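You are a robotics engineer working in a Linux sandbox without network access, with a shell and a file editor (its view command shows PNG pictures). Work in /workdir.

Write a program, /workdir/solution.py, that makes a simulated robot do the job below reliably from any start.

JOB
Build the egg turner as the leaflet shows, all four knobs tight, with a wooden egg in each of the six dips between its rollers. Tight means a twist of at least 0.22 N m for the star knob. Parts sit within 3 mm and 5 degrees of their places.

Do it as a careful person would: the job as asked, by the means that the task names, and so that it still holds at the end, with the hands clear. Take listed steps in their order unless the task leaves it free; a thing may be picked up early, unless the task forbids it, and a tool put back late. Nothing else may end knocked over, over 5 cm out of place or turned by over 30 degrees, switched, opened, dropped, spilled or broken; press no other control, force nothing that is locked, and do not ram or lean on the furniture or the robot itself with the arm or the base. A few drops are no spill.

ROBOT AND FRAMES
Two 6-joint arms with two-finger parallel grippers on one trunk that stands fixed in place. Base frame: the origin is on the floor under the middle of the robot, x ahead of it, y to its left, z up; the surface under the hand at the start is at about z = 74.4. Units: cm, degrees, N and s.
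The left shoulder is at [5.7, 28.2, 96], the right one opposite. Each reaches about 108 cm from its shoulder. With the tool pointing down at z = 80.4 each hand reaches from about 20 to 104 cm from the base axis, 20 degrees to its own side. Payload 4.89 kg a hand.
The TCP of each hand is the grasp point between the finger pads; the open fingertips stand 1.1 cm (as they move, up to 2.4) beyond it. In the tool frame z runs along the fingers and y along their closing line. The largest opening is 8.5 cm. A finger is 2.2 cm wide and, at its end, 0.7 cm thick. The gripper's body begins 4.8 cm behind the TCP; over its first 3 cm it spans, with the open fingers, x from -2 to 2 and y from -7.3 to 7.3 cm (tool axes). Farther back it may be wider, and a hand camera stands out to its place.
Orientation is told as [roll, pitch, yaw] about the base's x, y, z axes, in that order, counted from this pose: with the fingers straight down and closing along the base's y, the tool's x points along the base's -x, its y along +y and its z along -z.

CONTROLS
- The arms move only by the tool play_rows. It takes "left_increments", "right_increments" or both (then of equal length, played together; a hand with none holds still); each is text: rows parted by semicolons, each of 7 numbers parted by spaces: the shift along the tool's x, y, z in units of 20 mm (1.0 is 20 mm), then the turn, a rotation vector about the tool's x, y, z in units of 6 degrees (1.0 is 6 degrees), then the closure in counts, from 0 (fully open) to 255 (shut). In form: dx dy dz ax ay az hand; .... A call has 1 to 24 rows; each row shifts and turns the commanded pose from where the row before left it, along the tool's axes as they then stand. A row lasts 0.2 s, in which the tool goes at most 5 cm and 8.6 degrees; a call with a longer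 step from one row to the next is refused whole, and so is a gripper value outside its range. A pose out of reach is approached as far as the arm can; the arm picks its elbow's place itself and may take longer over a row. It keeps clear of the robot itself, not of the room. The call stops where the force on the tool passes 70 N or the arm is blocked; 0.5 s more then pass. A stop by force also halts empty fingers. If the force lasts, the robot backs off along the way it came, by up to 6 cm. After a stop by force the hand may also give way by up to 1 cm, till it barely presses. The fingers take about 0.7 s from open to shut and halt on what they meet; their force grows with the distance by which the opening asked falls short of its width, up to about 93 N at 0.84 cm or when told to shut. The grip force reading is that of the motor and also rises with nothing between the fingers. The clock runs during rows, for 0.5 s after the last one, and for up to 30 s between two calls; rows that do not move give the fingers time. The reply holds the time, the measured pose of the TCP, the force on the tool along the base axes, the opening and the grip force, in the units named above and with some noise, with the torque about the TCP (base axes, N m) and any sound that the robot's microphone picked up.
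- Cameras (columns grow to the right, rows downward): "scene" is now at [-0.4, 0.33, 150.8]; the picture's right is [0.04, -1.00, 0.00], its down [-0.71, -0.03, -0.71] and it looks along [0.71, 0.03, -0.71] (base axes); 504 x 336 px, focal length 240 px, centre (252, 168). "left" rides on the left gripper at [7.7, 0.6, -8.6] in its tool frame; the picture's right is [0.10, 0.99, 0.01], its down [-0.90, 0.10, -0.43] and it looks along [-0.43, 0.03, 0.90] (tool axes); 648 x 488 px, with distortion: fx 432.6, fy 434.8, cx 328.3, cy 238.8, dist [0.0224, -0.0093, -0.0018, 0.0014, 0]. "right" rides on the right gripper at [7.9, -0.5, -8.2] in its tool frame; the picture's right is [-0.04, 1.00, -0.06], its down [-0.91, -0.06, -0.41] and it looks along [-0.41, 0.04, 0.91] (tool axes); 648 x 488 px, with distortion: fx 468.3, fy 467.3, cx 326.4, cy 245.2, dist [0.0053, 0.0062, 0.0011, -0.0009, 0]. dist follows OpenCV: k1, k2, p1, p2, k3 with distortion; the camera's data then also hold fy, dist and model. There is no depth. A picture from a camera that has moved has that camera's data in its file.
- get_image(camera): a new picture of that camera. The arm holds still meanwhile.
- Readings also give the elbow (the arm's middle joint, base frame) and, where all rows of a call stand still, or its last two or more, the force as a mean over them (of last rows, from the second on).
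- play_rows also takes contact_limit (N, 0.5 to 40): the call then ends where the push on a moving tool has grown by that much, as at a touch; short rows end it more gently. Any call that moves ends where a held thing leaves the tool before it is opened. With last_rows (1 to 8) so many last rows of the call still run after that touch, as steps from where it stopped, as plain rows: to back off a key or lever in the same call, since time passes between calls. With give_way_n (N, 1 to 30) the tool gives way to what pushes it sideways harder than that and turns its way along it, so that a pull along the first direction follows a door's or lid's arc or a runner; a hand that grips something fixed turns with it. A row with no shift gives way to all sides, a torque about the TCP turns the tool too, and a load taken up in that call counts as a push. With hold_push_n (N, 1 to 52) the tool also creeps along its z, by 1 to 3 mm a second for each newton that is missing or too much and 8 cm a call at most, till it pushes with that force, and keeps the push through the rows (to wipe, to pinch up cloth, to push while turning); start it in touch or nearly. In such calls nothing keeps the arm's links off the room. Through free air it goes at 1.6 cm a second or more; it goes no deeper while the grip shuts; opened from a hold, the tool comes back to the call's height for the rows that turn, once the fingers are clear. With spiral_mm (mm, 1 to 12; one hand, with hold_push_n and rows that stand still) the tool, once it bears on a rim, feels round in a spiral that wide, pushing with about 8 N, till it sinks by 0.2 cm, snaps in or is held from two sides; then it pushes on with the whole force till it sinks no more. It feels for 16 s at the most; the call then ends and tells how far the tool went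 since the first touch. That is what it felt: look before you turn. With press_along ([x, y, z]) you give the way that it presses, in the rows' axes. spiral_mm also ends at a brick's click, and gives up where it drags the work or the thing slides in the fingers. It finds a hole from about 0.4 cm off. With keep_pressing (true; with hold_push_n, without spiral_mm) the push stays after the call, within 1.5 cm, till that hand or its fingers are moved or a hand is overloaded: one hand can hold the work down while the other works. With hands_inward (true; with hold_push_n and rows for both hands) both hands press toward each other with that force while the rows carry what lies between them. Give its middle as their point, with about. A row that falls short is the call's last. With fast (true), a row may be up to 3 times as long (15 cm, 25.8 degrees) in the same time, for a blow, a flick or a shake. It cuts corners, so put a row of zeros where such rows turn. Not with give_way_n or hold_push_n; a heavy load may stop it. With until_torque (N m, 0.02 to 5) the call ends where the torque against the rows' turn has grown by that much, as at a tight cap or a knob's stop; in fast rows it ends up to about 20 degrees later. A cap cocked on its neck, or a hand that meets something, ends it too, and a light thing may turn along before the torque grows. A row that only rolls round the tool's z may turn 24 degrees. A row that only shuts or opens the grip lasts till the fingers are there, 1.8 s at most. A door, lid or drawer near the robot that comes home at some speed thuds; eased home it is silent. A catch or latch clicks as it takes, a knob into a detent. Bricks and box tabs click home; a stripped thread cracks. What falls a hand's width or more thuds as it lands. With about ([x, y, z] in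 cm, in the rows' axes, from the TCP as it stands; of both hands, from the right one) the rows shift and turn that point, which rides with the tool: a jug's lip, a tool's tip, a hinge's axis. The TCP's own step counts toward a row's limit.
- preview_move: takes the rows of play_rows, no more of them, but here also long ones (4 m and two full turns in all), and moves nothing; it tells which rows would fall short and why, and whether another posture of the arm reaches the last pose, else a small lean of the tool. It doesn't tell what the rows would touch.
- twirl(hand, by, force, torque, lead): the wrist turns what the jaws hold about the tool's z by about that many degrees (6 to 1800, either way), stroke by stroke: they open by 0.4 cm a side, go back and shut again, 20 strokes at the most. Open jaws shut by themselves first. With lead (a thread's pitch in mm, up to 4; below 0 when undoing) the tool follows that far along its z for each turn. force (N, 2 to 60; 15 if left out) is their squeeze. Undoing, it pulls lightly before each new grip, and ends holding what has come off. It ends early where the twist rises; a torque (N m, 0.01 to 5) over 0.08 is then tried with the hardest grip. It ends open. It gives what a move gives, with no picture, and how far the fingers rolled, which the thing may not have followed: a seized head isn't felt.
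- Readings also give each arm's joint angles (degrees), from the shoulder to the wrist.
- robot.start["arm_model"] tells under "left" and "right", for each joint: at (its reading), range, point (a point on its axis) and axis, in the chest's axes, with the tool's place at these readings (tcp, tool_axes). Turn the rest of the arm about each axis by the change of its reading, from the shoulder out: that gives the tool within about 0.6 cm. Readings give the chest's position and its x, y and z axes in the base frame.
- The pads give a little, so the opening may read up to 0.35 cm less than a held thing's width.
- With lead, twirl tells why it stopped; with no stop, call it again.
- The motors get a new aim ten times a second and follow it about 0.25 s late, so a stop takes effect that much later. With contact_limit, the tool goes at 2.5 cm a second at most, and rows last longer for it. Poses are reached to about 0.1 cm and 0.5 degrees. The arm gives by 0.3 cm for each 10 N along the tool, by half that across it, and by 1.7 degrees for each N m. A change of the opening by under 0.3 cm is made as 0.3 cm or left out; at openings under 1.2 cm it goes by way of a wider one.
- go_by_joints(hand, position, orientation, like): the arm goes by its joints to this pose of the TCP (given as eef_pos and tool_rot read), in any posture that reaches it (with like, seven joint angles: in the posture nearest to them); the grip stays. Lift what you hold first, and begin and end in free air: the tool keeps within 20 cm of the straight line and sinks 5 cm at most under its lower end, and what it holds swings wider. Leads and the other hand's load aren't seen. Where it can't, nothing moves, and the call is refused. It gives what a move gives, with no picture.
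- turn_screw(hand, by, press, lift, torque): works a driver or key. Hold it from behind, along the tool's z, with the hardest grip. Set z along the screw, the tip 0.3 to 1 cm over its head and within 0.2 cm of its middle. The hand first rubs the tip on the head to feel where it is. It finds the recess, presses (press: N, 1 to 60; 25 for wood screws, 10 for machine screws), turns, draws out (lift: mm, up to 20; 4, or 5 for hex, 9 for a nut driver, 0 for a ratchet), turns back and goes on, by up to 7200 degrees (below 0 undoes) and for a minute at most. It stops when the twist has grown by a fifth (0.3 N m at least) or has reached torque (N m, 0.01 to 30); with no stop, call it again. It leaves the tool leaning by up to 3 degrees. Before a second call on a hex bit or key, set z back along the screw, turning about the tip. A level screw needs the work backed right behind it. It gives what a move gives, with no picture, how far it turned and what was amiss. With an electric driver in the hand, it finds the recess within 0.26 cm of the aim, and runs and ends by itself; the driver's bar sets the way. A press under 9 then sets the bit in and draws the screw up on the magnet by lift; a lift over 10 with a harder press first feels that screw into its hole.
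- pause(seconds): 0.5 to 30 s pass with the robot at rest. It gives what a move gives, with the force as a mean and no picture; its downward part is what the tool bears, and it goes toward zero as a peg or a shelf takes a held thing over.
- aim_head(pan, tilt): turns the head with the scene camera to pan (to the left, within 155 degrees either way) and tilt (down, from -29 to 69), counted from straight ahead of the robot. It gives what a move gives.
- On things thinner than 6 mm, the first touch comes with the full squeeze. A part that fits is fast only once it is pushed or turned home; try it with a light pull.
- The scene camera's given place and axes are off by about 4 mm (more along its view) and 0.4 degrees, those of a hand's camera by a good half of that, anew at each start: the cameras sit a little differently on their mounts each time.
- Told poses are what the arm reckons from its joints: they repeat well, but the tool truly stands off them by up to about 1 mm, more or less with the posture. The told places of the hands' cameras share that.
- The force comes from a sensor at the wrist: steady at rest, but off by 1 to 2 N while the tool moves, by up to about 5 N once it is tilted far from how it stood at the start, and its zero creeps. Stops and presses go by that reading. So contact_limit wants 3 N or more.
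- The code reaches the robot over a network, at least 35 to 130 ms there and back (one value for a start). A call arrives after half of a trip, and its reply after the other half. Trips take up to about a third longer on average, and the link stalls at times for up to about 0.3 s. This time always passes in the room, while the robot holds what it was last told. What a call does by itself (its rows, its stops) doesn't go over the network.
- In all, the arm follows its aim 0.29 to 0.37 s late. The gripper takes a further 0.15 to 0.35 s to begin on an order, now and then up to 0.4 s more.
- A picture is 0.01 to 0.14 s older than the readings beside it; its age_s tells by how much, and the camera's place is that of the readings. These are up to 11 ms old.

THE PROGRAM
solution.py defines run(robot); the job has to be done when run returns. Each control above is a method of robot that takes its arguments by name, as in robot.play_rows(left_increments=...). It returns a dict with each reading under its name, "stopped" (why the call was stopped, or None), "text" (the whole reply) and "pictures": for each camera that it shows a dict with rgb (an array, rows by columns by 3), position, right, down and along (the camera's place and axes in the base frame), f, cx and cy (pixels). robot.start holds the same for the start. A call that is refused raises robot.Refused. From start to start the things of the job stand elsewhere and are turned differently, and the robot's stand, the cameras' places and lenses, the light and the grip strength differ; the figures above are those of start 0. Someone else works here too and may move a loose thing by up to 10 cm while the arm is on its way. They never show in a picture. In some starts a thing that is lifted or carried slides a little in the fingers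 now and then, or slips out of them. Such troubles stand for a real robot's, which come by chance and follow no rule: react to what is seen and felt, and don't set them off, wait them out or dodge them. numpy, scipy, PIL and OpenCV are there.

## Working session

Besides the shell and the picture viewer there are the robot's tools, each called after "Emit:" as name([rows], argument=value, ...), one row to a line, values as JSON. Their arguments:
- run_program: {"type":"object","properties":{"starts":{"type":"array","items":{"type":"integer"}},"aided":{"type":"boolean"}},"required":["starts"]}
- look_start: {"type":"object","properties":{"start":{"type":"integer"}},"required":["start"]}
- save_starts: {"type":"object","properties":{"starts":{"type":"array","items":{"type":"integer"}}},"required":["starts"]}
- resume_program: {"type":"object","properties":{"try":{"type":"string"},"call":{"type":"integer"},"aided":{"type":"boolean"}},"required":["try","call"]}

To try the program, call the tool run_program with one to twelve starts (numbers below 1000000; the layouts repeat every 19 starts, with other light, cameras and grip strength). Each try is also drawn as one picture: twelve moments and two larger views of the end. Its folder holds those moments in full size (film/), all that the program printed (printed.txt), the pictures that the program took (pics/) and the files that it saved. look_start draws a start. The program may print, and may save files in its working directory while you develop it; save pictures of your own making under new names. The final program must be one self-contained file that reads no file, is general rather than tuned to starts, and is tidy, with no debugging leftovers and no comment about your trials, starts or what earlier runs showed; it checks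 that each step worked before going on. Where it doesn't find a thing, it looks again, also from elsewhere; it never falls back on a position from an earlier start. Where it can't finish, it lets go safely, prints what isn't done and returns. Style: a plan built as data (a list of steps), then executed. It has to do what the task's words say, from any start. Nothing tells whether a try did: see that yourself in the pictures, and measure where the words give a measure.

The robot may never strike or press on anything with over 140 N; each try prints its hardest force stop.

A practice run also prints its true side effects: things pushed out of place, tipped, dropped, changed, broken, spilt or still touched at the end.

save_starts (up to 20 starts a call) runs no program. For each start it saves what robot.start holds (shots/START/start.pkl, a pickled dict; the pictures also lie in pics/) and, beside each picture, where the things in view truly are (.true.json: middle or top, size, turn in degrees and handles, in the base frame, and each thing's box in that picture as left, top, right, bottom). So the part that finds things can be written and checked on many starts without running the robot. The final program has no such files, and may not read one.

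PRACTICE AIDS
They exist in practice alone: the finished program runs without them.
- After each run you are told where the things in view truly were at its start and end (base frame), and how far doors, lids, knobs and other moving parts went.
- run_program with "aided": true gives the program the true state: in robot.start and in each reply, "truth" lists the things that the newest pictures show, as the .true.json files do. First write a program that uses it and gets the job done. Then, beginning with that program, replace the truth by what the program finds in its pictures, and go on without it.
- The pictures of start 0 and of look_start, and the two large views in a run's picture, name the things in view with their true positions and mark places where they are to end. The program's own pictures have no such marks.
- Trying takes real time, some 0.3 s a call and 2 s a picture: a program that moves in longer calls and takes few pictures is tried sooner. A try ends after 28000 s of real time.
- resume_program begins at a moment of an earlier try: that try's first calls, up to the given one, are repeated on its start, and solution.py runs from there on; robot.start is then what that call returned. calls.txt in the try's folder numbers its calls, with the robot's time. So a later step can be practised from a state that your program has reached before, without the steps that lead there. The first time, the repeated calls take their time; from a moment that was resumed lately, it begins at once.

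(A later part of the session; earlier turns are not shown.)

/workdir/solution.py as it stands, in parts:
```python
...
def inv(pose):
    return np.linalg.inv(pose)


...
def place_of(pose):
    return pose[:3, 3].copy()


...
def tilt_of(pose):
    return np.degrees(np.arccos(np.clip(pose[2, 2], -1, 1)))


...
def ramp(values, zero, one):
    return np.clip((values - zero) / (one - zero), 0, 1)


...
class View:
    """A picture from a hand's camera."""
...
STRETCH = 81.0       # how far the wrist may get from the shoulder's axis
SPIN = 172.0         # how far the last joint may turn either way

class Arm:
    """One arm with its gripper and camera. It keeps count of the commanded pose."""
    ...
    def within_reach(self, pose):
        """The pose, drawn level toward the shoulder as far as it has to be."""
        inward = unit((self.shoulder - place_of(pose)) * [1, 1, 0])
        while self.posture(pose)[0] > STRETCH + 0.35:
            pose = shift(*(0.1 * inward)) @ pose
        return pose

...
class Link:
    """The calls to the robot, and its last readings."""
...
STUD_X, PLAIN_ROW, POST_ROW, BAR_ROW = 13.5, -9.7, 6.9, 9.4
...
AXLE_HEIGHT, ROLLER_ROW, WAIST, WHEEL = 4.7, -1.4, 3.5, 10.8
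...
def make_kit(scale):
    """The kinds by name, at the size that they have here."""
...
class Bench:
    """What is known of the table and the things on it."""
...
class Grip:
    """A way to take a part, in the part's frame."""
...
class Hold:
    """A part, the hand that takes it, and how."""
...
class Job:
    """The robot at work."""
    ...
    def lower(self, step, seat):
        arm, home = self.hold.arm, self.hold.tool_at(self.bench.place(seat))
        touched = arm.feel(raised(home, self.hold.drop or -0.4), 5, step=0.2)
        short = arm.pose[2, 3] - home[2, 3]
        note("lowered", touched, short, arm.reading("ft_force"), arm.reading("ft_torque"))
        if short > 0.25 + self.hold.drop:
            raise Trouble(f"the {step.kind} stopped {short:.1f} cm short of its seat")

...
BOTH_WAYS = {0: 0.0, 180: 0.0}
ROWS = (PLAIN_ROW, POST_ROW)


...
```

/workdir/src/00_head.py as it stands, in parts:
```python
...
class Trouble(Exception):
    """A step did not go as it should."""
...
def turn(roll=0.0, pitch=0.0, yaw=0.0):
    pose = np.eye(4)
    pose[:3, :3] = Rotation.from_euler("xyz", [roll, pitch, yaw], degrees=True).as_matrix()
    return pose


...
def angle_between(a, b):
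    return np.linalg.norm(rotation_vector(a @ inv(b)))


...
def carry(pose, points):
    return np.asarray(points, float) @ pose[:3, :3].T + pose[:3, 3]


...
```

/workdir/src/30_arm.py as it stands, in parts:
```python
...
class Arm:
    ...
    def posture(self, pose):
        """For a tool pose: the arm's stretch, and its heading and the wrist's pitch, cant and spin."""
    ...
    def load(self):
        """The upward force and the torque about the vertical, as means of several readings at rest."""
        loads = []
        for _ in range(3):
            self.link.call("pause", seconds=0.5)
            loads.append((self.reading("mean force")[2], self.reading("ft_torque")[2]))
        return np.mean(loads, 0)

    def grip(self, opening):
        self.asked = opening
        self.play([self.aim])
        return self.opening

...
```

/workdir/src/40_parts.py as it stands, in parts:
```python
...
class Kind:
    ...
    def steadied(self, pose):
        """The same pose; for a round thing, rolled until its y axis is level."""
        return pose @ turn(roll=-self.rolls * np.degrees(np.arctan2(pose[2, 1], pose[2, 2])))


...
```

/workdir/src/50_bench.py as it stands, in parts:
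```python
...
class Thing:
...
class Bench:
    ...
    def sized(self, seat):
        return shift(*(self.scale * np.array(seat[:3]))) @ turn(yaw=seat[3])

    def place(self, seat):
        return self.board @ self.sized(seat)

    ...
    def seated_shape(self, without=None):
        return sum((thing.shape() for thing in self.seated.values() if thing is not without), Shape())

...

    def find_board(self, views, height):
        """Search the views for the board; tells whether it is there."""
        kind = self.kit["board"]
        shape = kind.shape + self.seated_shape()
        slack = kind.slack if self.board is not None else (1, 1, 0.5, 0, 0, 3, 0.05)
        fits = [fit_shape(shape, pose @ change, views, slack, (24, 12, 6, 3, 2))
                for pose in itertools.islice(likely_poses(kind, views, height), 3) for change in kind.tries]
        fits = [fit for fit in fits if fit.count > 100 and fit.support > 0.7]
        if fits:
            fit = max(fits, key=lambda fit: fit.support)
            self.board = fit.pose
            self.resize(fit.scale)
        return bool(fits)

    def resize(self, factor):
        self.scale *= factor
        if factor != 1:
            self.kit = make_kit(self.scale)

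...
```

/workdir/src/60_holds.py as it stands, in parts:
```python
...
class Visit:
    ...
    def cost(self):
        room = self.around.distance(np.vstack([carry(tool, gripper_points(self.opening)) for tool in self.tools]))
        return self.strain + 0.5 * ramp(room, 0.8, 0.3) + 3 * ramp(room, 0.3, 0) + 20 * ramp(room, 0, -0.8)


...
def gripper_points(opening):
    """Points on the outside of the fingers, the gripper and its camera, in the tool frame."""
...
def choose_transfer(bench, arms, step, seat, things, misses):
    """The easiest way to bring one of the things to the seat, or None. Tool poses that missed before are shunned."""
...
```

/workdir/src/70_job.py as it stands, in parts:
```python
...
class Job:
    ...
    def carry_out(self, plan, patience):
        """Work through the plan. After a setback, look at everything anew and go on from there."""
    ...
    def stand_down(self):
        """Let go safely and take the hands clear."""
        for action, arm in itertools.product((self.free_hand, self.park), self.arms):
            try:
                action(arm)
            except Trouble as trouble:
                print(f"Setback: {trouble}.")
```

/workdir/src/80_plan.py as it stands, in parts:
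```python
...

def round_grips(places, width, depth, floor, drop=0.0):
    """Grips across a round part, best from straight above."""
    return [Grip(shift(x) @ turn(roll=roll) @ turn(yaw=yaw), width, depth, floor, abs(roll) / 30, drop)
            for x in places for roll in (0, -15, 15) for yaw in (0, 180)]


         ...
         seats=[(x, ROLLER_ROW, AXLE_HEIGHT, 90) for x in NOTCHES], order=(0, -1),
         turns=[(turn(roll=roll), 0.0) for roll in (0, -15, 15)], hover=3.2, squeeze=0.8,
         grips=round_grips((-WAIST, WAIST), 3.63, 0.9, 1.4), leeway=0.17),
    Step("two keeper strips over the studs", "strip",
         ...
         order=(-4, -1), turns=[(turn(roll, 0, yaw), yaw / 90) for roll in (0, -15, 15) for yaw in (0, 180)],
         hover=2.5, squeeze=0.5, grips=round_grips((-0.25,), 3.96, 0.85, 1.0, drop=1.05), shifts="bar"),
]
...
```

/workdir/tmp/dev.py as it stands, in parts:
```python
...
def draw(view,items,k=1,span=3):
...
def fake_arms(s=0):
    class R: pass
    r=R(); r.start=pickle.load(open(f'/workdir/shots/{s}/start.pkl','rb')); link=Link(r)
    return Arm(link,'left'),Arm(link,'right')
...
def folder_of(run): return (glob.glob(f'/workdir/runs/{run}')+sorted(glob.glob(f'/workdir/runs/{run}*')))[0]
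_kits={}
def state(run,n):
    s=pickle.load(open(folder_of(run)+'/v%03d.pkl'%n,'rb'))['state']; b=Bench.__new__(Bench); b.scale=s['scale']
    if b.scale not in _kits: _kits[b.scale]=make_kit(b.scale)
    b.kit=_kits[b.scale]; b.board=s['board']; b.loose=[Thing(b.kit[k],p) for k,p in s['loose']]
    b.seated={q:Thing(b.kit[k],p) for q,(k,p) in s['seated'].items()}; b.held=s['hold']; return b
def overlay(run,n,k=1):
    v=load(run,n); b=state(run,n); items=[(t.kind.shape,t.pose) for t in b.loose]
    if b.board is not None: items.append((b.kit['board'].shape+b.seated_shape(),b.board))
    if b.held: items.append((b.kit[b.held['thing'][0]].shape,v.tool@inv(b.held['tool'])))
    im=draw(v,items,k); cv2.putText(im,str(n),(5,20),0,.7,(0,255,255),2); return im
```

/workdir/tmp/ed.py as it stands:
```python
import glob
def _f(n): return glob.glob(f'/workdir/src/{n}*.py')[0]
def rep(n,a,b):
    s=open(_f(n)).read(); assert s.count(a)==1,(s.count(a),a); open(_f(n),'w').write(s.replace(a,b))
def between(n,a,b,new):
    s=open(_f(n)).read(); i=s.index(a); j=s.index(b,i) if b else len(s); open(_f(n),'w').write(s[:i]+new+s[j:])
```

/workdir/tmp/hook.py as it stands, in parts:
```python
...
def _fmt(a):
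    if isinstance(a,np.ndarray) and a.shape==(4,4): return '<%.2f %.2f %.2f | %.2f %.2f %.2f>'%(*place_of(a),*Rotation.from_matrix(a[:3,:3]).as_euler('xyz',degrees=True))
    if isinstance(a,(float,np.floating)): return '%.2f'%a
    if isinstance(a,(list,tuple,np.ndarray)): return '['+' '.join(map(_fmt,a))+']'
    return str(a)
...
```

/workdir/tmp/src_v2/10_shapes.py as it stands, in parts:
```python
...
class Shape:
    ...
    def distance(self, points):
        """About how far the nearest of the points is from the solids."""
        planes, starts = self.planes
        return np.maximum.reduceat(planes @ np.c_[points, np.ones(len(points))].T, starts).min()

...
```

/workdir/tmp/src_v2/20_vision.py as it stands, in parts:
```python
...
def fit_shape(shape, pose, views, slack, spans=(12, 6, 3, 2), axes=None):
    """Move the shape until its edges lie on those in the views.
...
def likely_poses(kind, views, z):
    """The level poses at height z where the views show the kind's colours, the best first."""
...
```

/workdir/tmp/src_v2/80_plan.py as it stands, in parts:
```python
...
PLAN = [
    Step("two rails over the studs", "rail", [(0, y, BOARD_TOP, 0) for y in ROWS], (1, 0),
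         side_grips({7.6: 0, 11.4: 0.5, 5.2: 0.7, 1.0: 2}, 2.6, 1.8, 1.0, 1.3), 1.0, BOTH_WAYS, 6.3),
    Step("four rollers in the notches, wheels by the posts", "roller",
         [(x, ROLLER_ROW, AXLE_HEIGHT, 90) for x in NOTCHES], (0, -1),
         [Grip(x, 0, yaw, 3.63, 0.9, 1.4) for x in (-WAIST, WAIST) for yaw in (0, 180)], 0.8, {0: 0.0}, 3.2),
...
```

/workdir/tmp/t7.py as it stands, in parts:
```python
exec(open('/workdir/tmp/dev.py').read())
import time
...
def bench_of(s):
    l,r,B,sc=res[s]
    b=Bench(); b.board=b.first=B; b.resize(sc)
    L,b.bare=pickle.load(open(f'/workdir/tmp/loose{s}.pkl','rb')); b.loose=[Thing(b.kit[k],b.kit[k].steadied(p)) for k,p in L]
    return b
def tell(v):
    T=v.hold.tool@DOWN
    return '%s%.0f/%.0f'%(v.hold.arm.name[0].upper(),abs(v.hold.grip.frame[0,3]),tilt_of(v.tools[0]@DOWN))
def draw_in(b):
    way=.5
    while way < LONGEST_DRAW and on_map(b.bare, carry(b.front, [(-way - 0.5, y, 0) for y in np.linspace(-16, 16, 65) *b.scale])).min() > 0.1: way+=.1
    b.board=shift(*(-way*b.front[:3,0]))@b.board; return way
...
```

```bash
cd /workdir && python3 - <<'EOF'
exec(open('/workdir/tmp/ed.py').read())
rep('40','return pose @ turn(roll=-self.rolls * np.degrees(np.arctan2(pose[2, 1], pose[2, 2])))','return pose @ turn(roll=-np.degrees(np.arctan2(pose[2, 1], pose[2, 2]))) if self.rolls else pose')
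between('50','    def find_board','    def resize','''    def find_board(self, views, height, sized):
        """Search the views for the board; until it is sized, also for its size and the table's height."""
        kind = self.kit["board"]
        shape = kind.shape + self.seated_shape()
        slack = kind.slack if sized else (1, 1, 0.5, 0, 0, 3, 0.05)
        fits = [fit_shape(shape, pose @ change, views, slack, (24, 12, 6, 3, 2))
                for pose in itertools.islice(likely_poses(kind, views, height), 3) for change in kind.tries]
        fit = max((fit for fit in fits if fit.count > 100), key=lambda fit: fit.support, default=None)
        if not fit or fit.support < 0.65:
            raise Trouble("the base board was not found")
        self.board = fit.pose
        self.resize(fit.scale)

''')
EOF
export OMP_NUM_THREADS=1 OPENBLAS_NUM_THREADS=1; (python3 tmp/t7.py 1,2,3,4,6,8 > tmp/o1 2>&1 &) ; python3 tmp/t7.py 9,10,11,13,14,15 > tmp/o2 2>&1; sleep 15; cat tmp/o1 tmp/o2
```

```text
1 draw 4.2 | rail L8/0:0.2 L11/0:1.5 | roller R4/6:0.7 R4/0:0.8 R4/0:0.7 R4/0:0.4 | strip L6/6:0.7 L13/0:2.0 | knob L0/6:0.6 (L0/0 180 -1.3) L0/0:0.3 (L0/0 180 -1.8) R0/0:0.3 (R0/0 180 -1.5) R0/0:0.0 (R0/0 180 -1.7) | bar L0/12:2.9 | egg L0/0:3.0 L0/0:3.3 R0/0:2.9 L0/0:4.6 L0/0:2.8 L0/0:3.3 t38
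2 draw 1.2 | rail L11/0:1.1 L8/6:0.6 | roller R4/30:3.5 R4/23:2.2 R4/16:1.5 R4/12:1.4 | strip L13/0:1.5 L6/12:1.2 | knob L0/0:0.5 (L0/6 180 -1.0) L0/6:0.4 (L0/0 180 -1.8) R0/24:2.2 (R0/30 60 0.8) R0/0:0.2 (R0/6 180 -1.7) | bar L0/0:2.2 | egg L0/0:2.4 L0/0:2.5 L0/12:4.2 L0/0:2.3 L0/0:2.4 L0/0:2.4 t27
3 draw 1.2 | rail L11/0:1.1 L8/6:0.5 | roller R4/16:1.3 R4/6:1.0 R4/0:0.9 R4/6:1.0 | strip L13/0:1.6 L6/6:1.0 | knob L0/6:0.6 (L0/6 180 -1.0) L0/0:0.3 (L0/0 180 -1.8) R0/24:2.1 (R0/24 60 0.8) R0/0:0.1 (R0/6 180 -1.7) | bar L0/0:2.3 | egg L0/0:2.2 L0/0:2.3 L0/12:4.1 L0/0:2.0 L0/0:2.3 L0/0:2.1 t27
4 draw 3.1 | rail L8/0:0.1 L11/0:1.5 | roller R4/16:0.9 R4/6:0.6 R4/6:0.5 R4/6:0.4 | strip L6/0:0.5 L13/0:1.8 | knob L0/6:0.4 (L0/0 180 -1.5) L0/0:0.4 (L0/0 180 -1.8) R0/12:0.8 (L0/24 120 -0.1) R0/0:0.1 (R0/6 180 -1.7) | bar L0/6:2.6 | egg L0/0:2.1 L0/0:2.7 L0/0:2.8 L0/0:2.1 L0/0:2.6 L0/0:2.2 t35
6 draw 2.1 | rail L8/0:0.1 L11/0:1.5 | roller R4/6:0.5 R4/6:0.4 R4/6:0.4 R4/6:0.4 | strip L6/0:0.5 L13/0:1.9 | knob L0/6:0.6 (L0/0 180 -1.3) L0/0:0.3 (L0/0 180 -1.8) R0/0:0.4 (R0/0 180 -1.4) NONE (R0/0 180 -1.8) | bar L0/18:3.4 | egg L0/0:2.3 L0/0:2.3 R0/0:2.3 L0/0:2.5 L0/0:2.6 R0/0:2.2 t43
8 draw 2.7 | rail L8/0:0.1 L11/0:1.4 | roller R4/15:0.7 R4/0:0.4 R4/6:0.3 R4/6:0.2 | strip L6/0:0.5 L13/0:1.8 | knob L0/0:0.3 (L0/0 180 -1.4) L0/0:0.2 (L0/0 180 -1.8) R0/0:0.4 (R0/0 180 -1.3) R0/0:0.0 (R0/0 180 -1.7) | bar L0/6:2.6 | egg L0/0:2.3 L0/0:2.7 L0/0:2.5 L0/0:2.5 L0/0:2.1 R0/0:2.4 t35
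9 draw 2.6 | rail L8/0:0.1 L11/0:1.4 | roller L4/6:0.7 R4/16:0.7 R4/6:0.6 R4/6:0.4 | strip L6/0:1.5 L13/0:1.9 | knob L0/6:0.4 (L0/0 180 -1.4) L0/0:0.2 (L0/0 180 -1.8) R0/18:1.2 (R0/24 60 0.4) R0/0:0.2 (R0/6 180 -1.7) | bar L0/12:2.8 | egg L0/0:2.6 L0/0:2.9 L0/0:3.0 L0/0:2.3 L0/0:3.2 L0/0:2.2 t32
10 draw 4.2 | rail L8/0:0.2 L11/0:1.6 | roller R4/12:0.9 R4/15:0.9 R4/16:0.9 R4/16:0.5 | strip L6/6:0.7 L13/0:1.9 | knob L0/0:0.4 (L0/0 180 -1.4) L0/0:0.2 (L0/0 180 -1.8) R0/12:0.7 (R0/12 60 -0.0) R0/0:0.1 (R0/6 180 -1.7) | bar L0/18:3.6 | egg L0/0:2.9 L0/0:3.4 L0/6:4.5 L0/0:4.3 R0/0:2.7 L0/0:3.0 t33
11 draw 2.4 | rail L8/0:0.1 L11/0:1.4 | roller R4/0:0.5 R4/0:0.4 R4/0:0.5 R4/6:0.3 | strip L6/0:0.6 L13/0:1.9 | knob L0/6:0.6 (L0/0 180 -1.5) R0/0:0.3 (L0/0 180 -1.8) R0/6:0.4 (R0/6 120 -0.7) R0/0:0.0 (R0/0 180 -1.8) | bar L0/12:2.9 | egg L0/0:2.9 R0/0:3.4 R0/0:3.9 L0/0:2.3 L0/0:3.8 L0/0:2.4 t39
13 draw 4.2 | rail L8/0:0.2 L11/0:1.8 | roller R4/12:0.8 R4/16:0.9 R4/16:0.9 R4/16:0.5 | strip L6/6:0.7 L13/0:2.0 | knob L0/6:0.6 (L0/0 180 -1.3) R0/6:0.5 (L0/0 180 -1.8) R0/6:0.4 (R0/6 120 -0.7) R0/0:0.1 (R0/6 180 -1.8) | bar L10/18:7.1 | egg L0/0:2.4 L0/0:4.9 R0/0:2.7 L0/0:4.7 L0/0:5.2 L0/0:2.6 t34
14 draw 2.5 | rail L11/0:1.1 L8/0:0.3 | roller R4/15:1.5 R4/0:2.4 R4/0:8.9 R4/39>L4/12:10.9 | strip L13/0:1.6 L6/6:0.9 | knob L0/6:0.4 (L0/6 180 -1.4) R0/0:0.3 (L0/0 180 -1.8) R0/18:1.4 (R0/18 60 0.4) R0/0:0.0 (R0/0 180 -1.8) | bar L0/0:2.3 | egg L0/0:3.2 L0/0:3.4 R0/0:3.0 L0/0:3.3 L0/0:3.2 R0/0:3.0 t44
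15 draw 2.7 | rail L8/0:0.3 L11/30:3.8 | roller R4/19:1.2 R4/16:1.1 R4/6:0.9 R4/6:0.7 | strip L6/0:0.7 L13/24:3.5 | knob L0/12:0.7 (L0/24 120 -0.0) L0/6:0.5 (L0/0 180 -1.7) R0/30:2.7 (R0/30 60 1.0) R0/0:0.2 (R0/6 180 -1.6) | bar L0/30:5.0 | egg L0/12:4.5 R0/24:4.6 R0/18:5.6 L0/0:3.2 L0/0:3.9 R0/0:3.1 t25
```

```bash
cd /workdir && cat > tmp/t12.py <<'EOF'
exec(open('/workdir/tmp/t7.py').read())
def room(v): return v.around.distance(np.vstack([carry(t,gripper_points(v.opening)) for t in v.tools]))
def more(v): return tell(v)+' roll%.0f room %.2f strain %.1f spin %.0f'%(Rotation.from_matrix(v.hold.grip.frame[:3,:3]).as_euler('xyz',degrees=True)[0],room(v),v.strain,v.hold.arm.posture(v.tools[0])[1][3])
if sys.argv[0].endswith('t12.py'):
  for a in sys.argv[1:]:
    s,kind=a.split(':'); s=int(s); b=bench_of(s); arms=fake_arms(s); draw_in(b); print(a,_fmt(b.board),b.scale)
    for step in PLAN:
        for seat in sorted(step.seats, key=lambda seat: b.place(seat)[:2, 3] @ step.order):
            things=[t for t in b.loose if t.kind.name==step.kind]
            if step.kind==kind:
                h=choose_transfer(b,arms,step,seat,things,[]); b.loose.remove(h.taking.thing)
                print('  ',_fmt(h.taking.thing.pose),more(h.taking),'->',_fmt(h.leaving.thing.pose),more(h.leaving))
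            else: b.loose.remove(things[0])
            b.seated[seat]=Thing(b.kit[step.kind],b.sized(seat))
EOF
python3 tmp/t12.py 14:roller 2:roller 13:bar 13:egg 1:bar
```

```text
14:roller <78.67 3.25 73.20 | 0.00 0.00 97.93> 0.928661569120983
   <89.18 -20.95 75.82 | 0.00 0.55 7.21> R4/1 roll0 room 0.47 strain 0.2 spin 2 -> <78.77 11.98 77.56 | -15.00 0.00 -172.07> R4/15 roll0 room 1.14 strain 1.0 spin 164
   <91.54 -38.67 75.78 | 0.00 0.12 7.27> R4/15 roll-15 room 0.85 strain 1.3 spin -160 -> <79.56 6.28 77.56 | -15.00 0.00 -172.07> R4/0 roll-15 room 0.58 strain 0.9 spin -16
   <90.02 -26.84 75.76 | -0.00 0.07 7.24> R4/15 roll-15 room 0.06 strain 1.0 spin 2 -> <80.36 0.58 77.56 | 15.00 0.00 -172.07> R4/0 roll-15 room -0.01 strain 1.2 spin 168
   <90.77 -32.74 75.78 | 0.00 0.09 7.21> R4/39 roll15 room 3.34 strain 2.7 spin -164 -> <81.15 -5.13 77.56 | -15.00 0.00 -172.07> L4/12 roll-15 room 0.57 strain 0.9 spin 34
2:roller <85.02 7.76 74.00 | 0.00 0.00 96.95> 1.0473356413471349
   <88.67 -18.28 76.91 | -0.00 0.22 15.51> R4/15 roll-15 room 1.20 strain 1.1 spin 4 -> <85.29 17.60 78.92 | -15.00 0.00 -173.05> R4/30 roll-15 room 0.87 strain 2.3 spin 162
   <90.46 -24.73 76.93 | 0.00 0.27 14.95> R4/18 roll0 room 0.86 strain 0.8 spin 11 -> <86.08 11.16 78.92 | -15.00 0.00 -173.05> R4/23 roll0 room 1.01 strain 1.4 spin 160
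   <94.09 -37.66 76.92 | 0.00 0.32 15.49> R4/6 roll0 room 0.78 strain 0.4 spin 21 -> <86.86 4.71 78.92 | -15.00 0.00 -173.05> R4/16 roll0 room 1.11 strain 1.1 spin 170
   <92.20 -31.18 77.00 | 0.00 0.39 15.48> R4/12 roll0 room 1.86 strain 0.5 spin 16 -> <87.65 -1.73 78.92 | 0.00 0.00 -173.05> R4/12 roll0 room 0.87 strain 0.9 spin 169
13:bar <85.04 5.31 73.80 | 0.00 0.00 -93.07> 0.9438978561249668
   <106.53 44.86 73.81 | 0.00 0.00 2.55> L10/18 roll0 room 1.57 strain 1.4 spin -8 -> <93.90 4.83 79.65 | 0.00 0.00 -93.07> L10/18 roll0 room -0.02 strain 1.7 spin -89
13:egg <85.04 5.31 73.80 | 0.00 0.00 -93.07> 0.9438978561249668
   <70.81 26.27 75.69 | 0.00 -5.00 107.90> L0/5 roll0 room 1.97 strain 0.2 spin 112 -> <87.54 11.04 79.84 | 0.00 0.00 -3.07> L0/0 roll0 room 0.16 strain 0.3 spin 9
   <69.10 -4.43 76.34 | 0.00 -2.90 26.45> L0/3 roll0 room 0.12 strain 0.3 spin 54 -> <87.22 5.19 79.84 | 0.00 0.00 -3.07> L0/0 roll0 room 0.16 strain 0.3 spin 13
   <69.55 -10.29 76.32 | 0.00 -3.83 -7.39> R0/4 roll0 room 0.44 strain 0.0 spin -24 -> <86.91 -0.65 79.84 | 0.00 0.00 -3.07> R0/0 roll0 room 0.16 strain 0.4 spin -22
   <68.67 1.39 76.27 | 0.00 -2.07 -175.92> L0/2 roll0 room 0.14 strain 0.6 spin -154 -> <80.94 11.39 79.84 | 0.00 0.00 -3.07> L0/0 roll0 room 0.16 strain 0.1 spin 10
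   <68.17 7.14 76.26 | 0.00 -1.80 -145.91> L0/2 roll0 room 0.08 strain 0.5 spin -128 -> <80.62 5.55 79.84 | 0.00 0.00 -3.07> L0/0 roll0 room 0.16 strain 0.2 spin 14
   <67.81 13.13 76.28 | 0.00 -2.40 32.59> L0/2 roll0 room 0.44 strain 0.0 spin 47 -> <80.31 -0.30 79.84 | 0.00 0.00 -3.07> L0/0 roll0 room 0.16 strain 0.3 spin 18
1:bar <83.51 3.50 74.00 | 0.00 0.00 -97.07> 0.948561830081112
   <82.14 25.56 74.03 | 0.00 0.00 164.00> L0/12 roll0 room 1.55 strain 1.3 spin 80 -> <92.36 2.40 79.88 | 0.00 0.00 82.93> L0/12 roll0 room 1.22 strain 1.6 spin 10
```

```bash
cd /workdir && python3 - <<'EOF'
import pickle
s=pickle.load(open('/workdir/shots/0/start.pkl','rb')); print(s['arm_model']['left']['range'],s['arm_model']['right']['range'])
import json
for t in json.load(open('/workdir/shots/13/pics/000_scene.true.json'))['things']: print(t['name'],t['centre'],end='; ')
EOF
```

```text
[[-170.0, 170.0], [-95.0, 112.0], [0.0, 0.0], [2.0, 164.0], [-66.0, 273.0], [-170.0, 170.0], [-175.0, 175.0]] [[-170.0, 170.0], [-95.0, 112.0], [0.0, 0.0], [2.0, 164.0], [-66.0, 273.0], [-170.0, 170.0], [-175.0, 175.0]]
turner base board [89.3, 5.1, 77.3]; notched rail [88.7, 23.4, 75.6]; blue keeper strip [85.0, 35.1, 74.4]; notched rail [86.0, 39.6, 75.6]; blue keeper strip [87.6, 29.2, 74.4]; red push bar [106.5, 44.9, 75.4]; beech roller [91.2, -19.2, 75.9]; beech roller [91.4, -29.7, 76.5]; beech roller [91.7, -35.7, 76.5]; beech roller [91.9, -41.7, 76.5]; white wooden egg [70.9, 26.3, 75.7]; white wooden egg [67.9, 13.2, 76.2]; white wooden egg [68.2, 7.2, 76.2]; white wooden egg [68.7, 1.4, 76.2]; white wooden egg [69.2, -4.4, 76.2]; white wooden egg [69.6, -10.3, 76.2]; 
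```

```bash
cd /workdir && python3 - <<'EOF'
exec(open('/workdir/tmp/ed.py').read())
rep('30','SPIN = 172.0','SPIN = 173.0')
rep('60','3 * ramp(room, 0.3, 0) + 20 * ramp(room, 0, -0.8)','2 * ramp(room, 0.3, 0) + 20 * ramp(room, 0, -0.8)')
rep('80','def round_grips(places, width,','def round_grips(places, rolls, width,')
rep('80','for x in places for roll in (0, -15, 15) for yaw','for x in places for roll in rolls for yaw')
rep('80','ROWS = (PLAIN_ROW, POST_ROW)','ROWS = (PLAIN_ROW, POST_ROW)\nROLLS = (0, -16, 16, -8, 8)')
rep('80','turns=[(turn(roll=roll), 0.0) for roll in (0, -15, 15)]','turns=[(turn(roll=roll), 0.0) for roll in ROLLS]')
rep('80','round_grips((-WAIST, WAIST), 3.63','round_grips((-WAIST, WAIST), ROLLS, 3.63')
rep('80','for roll in (0, -15, 15) for yaw in (0, 180)]','for roll in ROLLS[:3] for yaw in (0, 180)]')
rep('80','round_grips((-0.25,), 3.96','round_grips((-0.25,), ROLLS[:3], 3.96')
EOF
cat > tmp/hook.py <<'EOF'

# ---- development only
import pickle as _pk, time as _tm, traceback as _tb, base64 as _b64, zlib as _zl
_loud=False; _truth=[]; _n=[0]; _calls=[0]; _job=[None]; Thing.score=0
def _fmt(a):
    if isinstance(a,np.ndarray) and a.shape==(4,4): return '<%.2f %.2f %.2f | %.2f %.2f %.2f>'%(*place_of(a),*Rotation.from_matrix(a[:3,:3]).as_euler('xyz',degrees=True))
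    if isinstance(a,(float,np.floating)): return '%.2f'%a
    if isinstance(a,(list,tuple,np.ndarray)): return '['+' '.join(map(_fmt,a))+']'
    return str(a)
def note(*a): print('c%d v%d'%(_calls[0],_n[0]-1),*map(_fmt,a))
def _state(job):
    b=job.bench
    def hold(h): return h and dict(kind=h.kind.name,grip=h.grip.__dict__,tool=h.tool,width=h.width,origin=h.origin)
    return dict(scale=b.scale,board=b.board,loose=[(t.kind.name,t.pose,t.propped) for t in b.loose],seated={k:(t.kind.name,t.pose) for k,t in b.seated.items()},
        first=b.first,arms={a.name:(a.camera.seat,a.camera.table,a.aim,a.asked,hold(a.hold),a.pose) for a in job.arms},calls=_calls[0],n=_n[0],finished=job.finished)
def _restore(job,s):
    b=job.bench; b.resize(s['scale']); b.board=s['board']; b.loose=[Thing(b.kit[k],*p) for k,*p in s['loose']]
    b.seated={q:Thing(b.kit[k],p) for q,(k,p) in s['seated'].items()}; b.first=s.get('first',s['board']); job.finished=s.get('finished',set())
    for k in ('bare','inland'):
        if s.get(k) is not None: setattr(b,k,s[k].astype(np.float32)/20)
    A=s['arms'] if isinstance(s['arms'],dict) else dict(zip(('left','right'),[(*x,None,None) for x in s['arms']]))
    for a in job.arms:
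        a.camera.seat,a.camera.table,a.aim,a.asked,h,_=A[a.name]
        if h: a.hold=Hold(a,b.kit[h['kind']],Grip(**h['grip']),h['tool'],h['width'],h['origin'])
    _calls[0],_n[0]=s['calls'],s['n']
def _look(self):
    r=self.link.robot.get_image(camera=self.name); pic=r["pictures"][self.name]; _calls[0]+=1
    _truth[:]=r.get('truth') or []
    v=View(pic,self.camera,self.pose,self.opening); v.id=_n[0]; _n[0]+=1
    d=dict(pic); d['rgb']=cv2.imencode('.png',d['rgb'])[1]
    _pk.dump(dict(pic=d,hand=self.name,tool=self.pose,opening=self.opening,seat=self.camera.seat,table=self.camera.table,state=_state(_job[0]),truth=list(_truth)),open('v%03d.pkl'%v.id,'wb'))
    return v
Arm.look=_look
_call=Link.call
def _counted(self,control,**k):
    _calls[0]+=1; r=_call(self,control,**k)
    extra=[l for l in r['text'].split('\n') if 'sound' in l.lower() or 'heard' in l.lower()]
    if (r['stopped'] and (_loud or 'contact_limit' not in k and 'until_torque' not in k)) or extra: note('REPLY',control,r['stopped'],extra)
    return r
Link.call=_counted
_init=Job.__init__
def _init2(self,robot): _init(self,robot); _job[0]=self
Job.__init__=_init2
_go=Arm.go
def _go2(self,*w,**k):
    _go(self,*w,**k); t=self.within_reach(w[-1])
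    if np.linalg.norm(place_of(t-self.pose))>.4 or angle_between(t,self.pose)>1.3: note('OFF COURSE',self.name,inv(t)@self.pose,self.posture(t))
Arm.go=_go2
def checkpoint(text=''):
    s=_state(_job[0]); b=_job[0].bench
    for k in ('bare','inland'):
        if getattr(b,k) is not None: s[k]=np.clip(getattr(b,k)*20,0,255).astype('u1')
    _pk.dump(s,open('ck%d.pkl'%_calls[0],'wb')); note('== CHECKPOINT',text,'clock',_job[0].link.reply['clock'],_tm.strftime('%H:%M'))
def _wrap(name):
    f=getattr(Job,name)
    def g(self,*a):
        checkpoint(name+' '+(a[0].kind if a else '')); return f(self,*a)
    setattr(Job,name,g)
    for s in PLAN:
        if s.finish is f: s.finish=g
for _k in ('mount','nudge','tighten','take_stock','stand_down'): _wrap(_k)
def guarded(f):
    def run(robot):
        try: f(robot)
        except Exception: print('CRASH',_tb.format_exc()[-1200:])
        print(' '*3000)
    return run
EOF
cat > mk.py <<'EOF'
#!/usr/bin/env python3
"""mk.py [--ck runs/X/ckN.pkl] [extra.py | code ...] : build a development solution.py"""
import sys,glob,base64,zlib
a=sys.argv[1:]; s=''.join(open(f).read() for f in sorted(glob.glob('/workdir/src/*.py')))+open('/workdir/tmp/hook.py').read()
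if a and a[0]=='--ck':
    s+='\n_CK=%r\n'%base64.b64encode(zlib.compress(open(glob.glob(a[1])[0],'rb').read()))
    s+='def resumed(robot):\n    job=Job(robot); _restore(job,_pk.loads(_zl.decompress(_b64.b64decode(_CK)))); return job\n'
    s+='def run(robot):\n    job=resumed(robot); job.carry_out(PLAN,4); job.stand_down()\n'; a=a[2:]
for f in a: s+='\n'+(open(f).read() if f.endswith('.py') else f+'\n')
s+='\nrun=guarded(run)\n'
open('/workdir/solution.py','w').write(s); compile(s,'solution.py','exec')
EOF
python3 - <<'EOF'
s=open('/workdir/tmp/dev.py').read()
i=s.index('def state(run,n):')
s=s[:i]+'''def state(run,n):
    s=pickle.load(open(folder_of(run)+('/v%03d.pkl'%n if not isinstance(n,str) else '/%s.pkl'%n),'rb')); s=s.get('state',s); b=Bench.__new__(Bench); b.scale=s['scale']
    if b.scale not in _kits: _kits[b.scale]=make_kit(b.scale)
    b.kit=_kits[b.scale]; b.board=s['board']; b.first=s.get('first',b.board); b.loose=[Thing(b.kit[k],*p) for k,*p in s['loose']]
    b.seated={q:Thing(b.kit[k],p) for q,(k,p) in s['seated'].items()}
    for k in ('bare','inland'): setattr(b,k,s[k].astype(np.float32)/20 if s.get(k) is not None else None)
    b.held=[(b.kit[a[4]['kind']].shape,a[5]@inv(a[4]['tool'])) for a in s['arms'].values() if a[4]] if isinstance(s['arms'],dict) else []
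    return b
def overlay(run,n,k=1,m=None):
    v=load(run,n); b=state(run,n if m is None else m); items=[(t.kind.shape,t.pose) for t in b.loose]+b.held
    if b.board is not None: items.append((b.kit['board'].shape+b.seated_shape(),b.board))
    im=draw(v,items,k); cv2.putText(im,str(n),(5,20),0,.7,(0,255,255),2); return im
'''
open('/workdir/tmp/dev.py','w').write(s)
EOF
cat > tmp/t13.py <<'EOF'
exec(open('/workdir/tmp/t12.py').read())
for s in map(int,sys.argv[1].split(',')):
    b=state(f'022_start{s}',14); arms=fake_arms(s); L=[Thing(b.kit[k],b.kit[k].steadied(p)) for k,p in pickle.load(open(f'/workdir/tmp/fall{s}_1.pkl','rb'))]
    for i,step in enumerate(PLAN):
        b.loose=[t for t in L if t.kind.name not in [x.kind for x in PLAN[:i]]]
        seats=sorted(step.seats, key=lambda seat: b.place(seat)[:2, 3] @ step.order)
        for t in b.loose:
            if t.kind.name==step.kind and tilt_of(t.pose)>9:
                for seat in {seats[0],seats[-1]}:
                    t0=time.time(); h=choose_transfer(b,arms,step,seat,[t],[])
                    print(s,t.kind.name,_fmt(t.pose),'%.0fs'%(time.time()-t0),h and '%.1f '%h.cost+more(h.taking)+' -> '+more(h.leaving),
                      *([_fmt(v.hold.arm.posture(h.meeting@v.hold.tool)[1].round()) for v in (h.taking,h.leaving)] if h and h.meeting is not None else []),flush=True)
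        for seat in seats: b.seated[seat]=Thing(b.kit[step.kind],b.sized(seat))
EOF
export OMP_NUM_THREADS=1 OPENBLAS_NUM_THREADS=1; (python3 tmp/t13.py 1,2,3 > tmp/o1 2>&1 ; python3 tmp/t12.py 14:roller >> tmp/o1) & python3 tmp/t13.py 5,7,11 > tmp/o2 2>&1; wait; cat tmp/o1 tmp/o2 | sed 's/\.00//g; s/ strain [0-9.]*//g'
```

```text
1 rail <86.50 53.62 75.84 | 9.25 6.34 174.49> 1s 12.1 L11/15 roll0 room 5.43 spin -32 -> R1/48 roll0 room 0.51 spin -112 [-19 38 -11 -34] [14 5 21 -65]
1 rail <86.50 53.62 75.84 | 9.25 6.34 174.49> 0s 0.4 L8/11 roll0 room 5.57 spin -30 -> L8/0 roll0 room 1.36 spin -84
<sys>:0: UserWarning: Gimbal lock detected. Setting third angle to zero since it is not possible to uniquely determine all angles.
1 knob <72.25 -15.78 75.30 | 90 60 -17.32> 1s 12.5 R0/0 roll-150 room 1.16 spin 62 -> L0/18 roll0 room 0.73 spin 33 [12 -20 42 -46] [-20 63 -18 -22]
1 knob <72.25 -15.78 75.30 | 90 60 -17.32> 12s 9.4 R0/42 roll0 room 1.26 spin -106 -> R0/48 roll0 room 0.73 spin 7
1 knob <70.53 -30.49 75.28 | 90 60 72.32> 1s 10.7 R0/42 roll180 room 2.50 spin -17 -> L0/18 roll0 room 0.73 spin 33 [23 79 10 36] [-12 -35 -40 104]
1 knob <70.53 -30.49 75.28 | 90 60 72.32> 12s 9.5 R0/42 roll0 room 0.79 spin -9 -> R0/48 roll0 room 0.73 spin 7
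1 knob <93.57 -36.40 76.48 | 69.05 61.27 -62.45> 1s 12.8 R0/29 roll-180 room 0.64 spin 49 -> L0/18 roll0 room 0.73 spin 33 [13 -28 37 -49] [-19 60 -23 -13]
1 knob <93.57 -36.40 76.48 | 69.05 61.27 -62.45> 11s 5.4 R0/51 roll0 room 1.79 spin 47 -> R0/36 roll0 room 0.73 spin -103
1 bar <86.06 19.31 76.91 | 144.72 7.64 138> 0s None
1 egg <71.96 8.90 75.88 | 0 16.61 -2.61> 0s 2.4 L0/5 roll0 room 0.74 spin 13 -> L0/12 roll0 room 0.09 spin 6
1 egg <71.96 8.90 75.88 | 0 16.61 -2.61> 0s 2.4 L0/5 roll0 room 0.74 spin 13 -> L0/12 roll0 room 0.09 spin 15
2 rail <77.97 48.43 75 | -90 0 -0.80> 2s 5.8 L0/0 roll90 room 1.62 spin -18 -> R11/0 roll0 room 1.35 spin 80 [-20 45 -7 -97] [12 -36 28 57]
2 rail <77.97 48.43 75 | -90 0 -0.80> 0s None
2 knob <70.96 -30.62 75.41 | 90 60 -25.07> 10s 12.3 R0/0 roll-150 room -0.01 spin 67 -> L0/0 roll0 room 1.12 spin 2 [12 -5 35 -48] [-21 61 -10 3]
2 knob <70.96 -30.62 75.41 | 90 60 -25.07> 2s 13.9 R0/0 roll-150 room -0.01 spin 67 -> L0/12 roll0 room 0.45 spin 11 [12 -20 42 -46] [-22 57 -15 -23]
2 knob <102.94 -36.26 76.93 | 83.37 60.55 -126.18> 10s 12.3 R0/31 roll-120 room 0.04 spin -21 -> L0/0 roll0 room 1.12 spin 2 [13 -11 37 -61] [-18 48 -23 -29]
2 knob <102.94 -36.26 76.93 | 83.37 60.55 -126.18> 2s 14.0 R0/31 roll-120 room 0.04 spin -21 -> L0/18 roll0 room 1 spin 11 [11 -1 39 -77] [-19 46 -16 81]
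2 knob <98.56 -16.32 77.36 | 107.55 52.31 155.35> 13s 16.0 R0/50 roll180 room -0.08 spin -142 -> L0/12 roll0 room 0.99 spin 2 [9 -53 50 -29] [-23 83 -12 86]
2 knob <98.56 -16.32 77.36 | 107.55 52.31 155.35> 2s 15.3 R0/50 roll180 room -0.05 spin 38 -> L0/18 roll0 room 1 spin 11 [19 77 22 46] [-9 -55 -50 81]
2 egg <68.14 -4.91 76.77 | 0 9.80 -165.48> 1s 3.8 R0/10 roll0 room 0.08 spin -6 -> R0/0 roll0 room 0.21 spin -13
2 egg <68.14 -4.91 76.77 | 0 9.80 -165.48> 0s 3.8 L0/10 roll0 room 0.08 spin 43 -> L0/0 roll0 room 0.21 spin 16
2 egg <67.83 1.24 76.81 | 0 -10 -178.42> 0s 3.3 L0/10 roll0 room 0.17 spin 23 -> L0/0 roll0 room 0.21 spin 26
2 egg <67.83 1.24 76.81 | 0 -10 -178.42> 0s 3.3 L0/10 roll0 room 0.17 spin 23 -> L0/0 roll0 room 0.21 spin 16
3 rail <90.01 46.06 75.58 | 94.84 2.30 156.17> 1s 5.9 L6/5 roll90 room 4.74 spin -42 -> R11/0 roll0 room 1.42 spin 80 [-22 60 6 -86] [14 -27 14 64]
3 rail <90.01 46.06 75.58 | 94.84 2.30 156.17> 0s None
3 rail <83.99 68.99 74.61 | 90 0 3.05> 1s 5.7 L6/0 roll-90 room 4.30 spin -26 -> R11/0 roll0 room 1.42 spin 80 [-13 -23 -20 -51] [14 59 14 98]
3 rail <83.99 68.99 74.61 | 90 0 3.05> 0s None
3 knob <64.84 -19.29 75.04 | 90 60 -137.71> 7s 10.4 R0/42 roll180 room 0.30 spin -36 -> L0/0 roll0 room 1.15 spin 3 [11 -51 44 -21] [-24 69 -9 -101]
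3 knob <64.84 -19.29 75.04 | 90 60 -137.71> 2s 10.8 R0/42 roll180 room 0.30 spin -36 -> L0/18 roll0 room 1.07 spin 11 [10 -52 46 8] [-27 66 -4 -120]
3 knob <81.42 -36.88 77.16 | -168.57 -5.23 5.48> 27s None
3 knob <81.42 -36.88 77.16 | -168.57 -5.23 5.48> 3s 8.1 R0/8 roll180 room 1.07 spin 46 -> L0/18 roll0 room 1.07 spin 11 [25 85 8 -29] [-8 -75 -53 -49]
14:roller <78.67 3.25 73.20 | 0 0 97.93> 0.928661569120983
   <89.18 -20.95 75.82 | 0 0.55 7.21> R4/1 roll0 room 0.47 spin 2 -> <78.77 11.98 77.56 | -16 0 -172.07> R4/16 roll0 room 1.12 spin 164
   <91.54 -38.67 75.78 | 0 0.12 7.27> R4/8 roll8 room 0.65 spin 17 -> <79.56 6.28 77.56 | -8 0 -172.07> R4/0 roll8 room 0.58 spin 164
   <90.02 -26.84 75.76 | -0 0.07 7.24> R4/16 roll-16 room 0.08 spin 1 -> <80.36 0.58 77.56 | 16 0 -172.07> R4/0 roll-16 room -0.01 spin 168
   <90.77 -32.74 75.78 | 0 0.09 7.21> R4/34 roll16 room 2.49 spin 8 -> <81.15 -5.13 77.56 | 16 0 -172.07> L4/12 roll16 room 0.57 spin 34
5 rail <86.87 35.80 75.93 | 90 0 7.20> 1s 18.2 R12/36 roll-90 room -0.24 spin -32 -> L11/18 roll0 room 1.34 spin -81 [20 57 -2 84] [-7 -37 -26 -106]
5 rail <86.87 35.80 75.93 | 90 0 7.20> 1s 9.5 L12/30 roll-90 room 1.52 spin 3 -> R11/0 roll0 room 1.27 spin 80 [-19 57 0 89] [15 -28 19 31]
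5 rail <85.34 52.40 75.86 | -88.45 -0.14 156.97> 0s None
5 rail <85.34 52.40 75.86 | -88.45 -0.14 156.97> 2s 5.5 L6/2 roll-90 room 6.36 spin -43 -> R8/0 roll0 room 0.59 spin 77 [-15 -22 -21 -49] [18 59 11 96]
5 knob <68.28 -22.25 76.28 | 90 60 166.49> 2s 10.2 R0/42 roll180 room 1.48 spin 86 -> L0/6 roll0 room 1.12 spin 12 [24 80 9 4] [-12 -37 -41 -57]
5 knob <68.28 -22.25 76.28 | 90 60 166.49> 8s 10.2 R0/42 roll180 room 1.48 spin 86 -> L0/6 roll0 room 1.03 spin 2 [21 77 16 30] [-9 -35 -48 110]
5 knob <81.55 -30.07 77.28 | 180 0 37.93> 13s 8.3 R0/0 roll180 room 1 spin 9 -> L0/24 roll0 room 0.84 spin -19 [25 83 7 -58] [-9 -69 -51 -15]
5 knob <81.55 -30.07 77.28 | 180 0 37.93> 30s None
5 knob <75.95 -37.21 75.86 | 54.88 56.90 -25.83> 2s 8.6 R0/24 roll0 room 3.48 spin -68 -> R0/48 roll0 room 0.36 spin 34
5 knob <75.95 -37.21 75.86 | 54.88 56.90 -25.83> 8s 7.4 R0/36 roll0 room 3.43 spin -61 -> R0/36 roll0 room 0.78 spin -9
5 knob <71.57 -16.87 76.28 | 90 60 5.78> 2s 13.9 R0/42 roll180 room -0.05 spin 67 -> L0/6 roll0 room 1.12 spin 12 [11 -51 44 -21] [-28 70 0 80]
5 knob <71.57 -16.87 76.28 | 90 60 5.78> 9s 13.5 L0/42 roll180 room -0.05 spin -54 -> R0/0 roll0 room 1.09 spin -9 [-23 72 -12 -9] [11 -48 42 -116]
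5 bar <88.62 22.78 76.24 | 100 0 176.56> 0s 8.7 L10/10 roll90 room 1.68 spin -3 -> R0/30 roll0 room 1.10 spin -15 [-13 -18 -44 135] [27 75 14 19]
5 egg <74.83 -4.96 77 | 0 -9.07 82.89> 1s 21.2 R0/42 roll-16 room -0.47 spin 70 -> R0/30 roll-16 room 0.09 spin -20
5 egg <74.83 -4.96 77 | 0 -9.07 82.89> 1s 20.9 R0/42 roll-16 room -0.47 spin 70 -> R0/30 roll-16 room 0.09 spin -13
5 egg <74.91 0.33 76.84 | 0 9.84 -90.64> 1s 18.9 L0/2 roll0 room -0.55 spin -70 -> L0/12 roll0 room 0.07 spin 18
5 egg <74.91 0.33 76.84 | 0 9.84 -90.64> 1s 18.9 L0/2 roll0 room -0.55 spin -70 -> L0/12 roll0 room 0.07 spin 27
7 rail <88.46 47.97 74.30 | 90 0 146.36> 2s 5.8 L6/6 roll90 room 2.07 spin -53 -> R11/0 roll0 room 1.18 spin 71 [-12 58 -21 -100] [14 -23 20 50]
7 rail <88.46 47.97 74.30 | 90 0 146.36> 1s 23.6 L6/6 roll90 room 2.07 spin -53 -> R11/48 roll0 room -0.49 spin 85 [-17 55 -13 -56] [10 -27 29 58]
7 rail <78.28 45.64 76.84 | 180 0 175.12> 22s None
7 rail <78.28 45.64 76.84 | 180 0 175.12> 1s 23.5 L0/0 roll-180 room 4.01 spin -18 -> R11/48 roll0 room -0.49 spin 85 [-25 76 -1 153] [7 -46 47 -6]
7 knob <62.63 -37.94 75.62 | 180 0 15.40> 30s None
7 knob <62.63 -37.94 75.62 | 180 0 15.40> 1s 8.9 R0/0 roll180 room 0.96 spin -5 -> L0/30 roll0 room 0.73 spin 37 [24 79 10 -72] [-9 -62 -48 5]
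7 knob <63.58 -17.98 75.62 | 180 0 -7.37> 30s None
7 knob <63.58 -17.98 75.62 | 180 0 -7.37> 2s 8.9 R0/0 roll180 room 1.64 spin 12 -> L0/30 roll0 room 0.73 spin 37 [27 75 3 -59] [-9 -72 -52 -15]
7 knob <66.75 -32.65 74.67 | 90 60 -11.22> 10s 9.4 R0/42 roll0 room 0.69 spin -74 -> R0/48 roll0 room 0.73 spin 12
7 knob <66.75 -32.65 74.67 | 90 60 -11.22> 1s 11.5 R0/42 roll180 room 1.94 spin 61 -> L0/30 roll0 room 0.73 spin 37 [13 -28 36 -70] [-25 83 -5 102]
7 knob <60.73 -21 74.27 | 50.67 56.39 -76.29> 1s 4.4 L0/31 roll0 room 3.38 spin -73 -> L0/48 roll0 room 0.72 spin 22
7 knob <60.73 -21 74.27 | 50.67 56.39 -76.29> 0s 5.0 L0/31 roll0 room 3.38 spin -73 -> L0/48 roll0 room 0.27 spin 5
7 bar <88.47 21.99 75.17 | 98.20 2.49 153.69> 1s 7.5 L10/12 roll90 room 2.31 spin -28 -> R0/6 roll0 room 1.51 spin -27 [-17 59 -17 -97] [15 -27 24 141]
7 egg <66.38 8.60 76.05 | 0 -12.05 43.48> 0s 2.8 L0/12 roll0 room 0.27 spin -115 -> L0/0 roll0 room 0.16 spin 19
7 egg <66.38 8.60 76.05 | 0 -12.05 43.48> 0s 2.8 L0/12 roll0 room 0.27 spin -115 -> L0/0 roll0 room 0.16 spin 11
7 egg <65 19.91 75.95 | 0 -9.54 -23.25> 1s 4.0 R0/10 roll0 room 0.14 spin 117 -> R0/0 roll0 room 0.16 spin -21
7 egg <65 19.91 75.95 | 0 -9.54 -23.25> 0s 4.0 L0/10 roll0 room 0.14 spin 164 -> L0/0 roll0 room 0.16 spin 11
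11 rail <77.63 39.81 74.09 | 90 0 171.60> 1s 8.5 L0/0 roll90 room 1.57 spin -19 -> R11/30 roll0 room 0.18 spin 90 [-23 61 -0 -73] [13 -16 27 55]
11 rail <77.63 39.81 74.09 | 90 0 171.60> 1s 5.2 L6/0 roll90 room 1.64 spin -20 -> R8/0 roll0 room 1.55 spin 78 [-18 59 -10 -96] [15 -22 21 49]
11 rail <85.68 23.12 74.13 | -90 0 3.63> 1s 8.0 R12/12 roll90 room 0.30 spin -34 -> L11/0 roll0 room 1.22 spin -75 [14 -27 13 57] [-15 61 -7 -77]
11 rail <85.68 23.12 74.13 | -90 0 3.63> 1s 6.6 L6/18 roll90 room 0.26 spin 7 -> R8/0 roll0 room 1.55 spin 78 [-20 57 -6 -101] [12 -22 25 72]
11 strip <87.91 33.56 73.42 | 15.95 1.02 172.64> 0s 11.8 L6/40 roll0 room 0.82 spin -5 -> L6/36 roll0 room -0.09 spin -71
11 strip <87.91 33.56 73.42 | 15.95 1.02 172.64> 0s 3.7 L6/35 roll0 room 0.86 spin 173 -> L6/30 roll0 room 0.32 spin 114
11 knob <70.66 -24.24 75.46 | 180 0 21.95> 23s None
11 knob <70.66 -24.24 75.46 | 180 0 21.95> 27s None
11 knob <65.29 -27.05 74.48 | 90 60 -154.87> 3s 9.6 L0/42 roll0 room 1.53 spin 157 -> L0/48 roll0 room 0.75 spin -14
11 knob <65.29 -27.05 74.48 | 90 60 -154.87> 7s 9.4 R0/48 roll0 room 1.45 spin 96 -> R0/42 roll0 room 0.75 spin -8
11 knob <96.36 -35.10 75.93 | 79.34 62.59 -50.68> 3s 6.5 R0/52 roll0 room 1.85 spin -126 -> R0/42 roll0 room 0.74 spin 37
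11 knob <96.36 -35.10 75.93 | 79.34 62.59 -50.68> 7s 6.1 R0/52 roll0 room 1.85 spin 54 -> R0/42 roll0 room 0.74 spin -82
```

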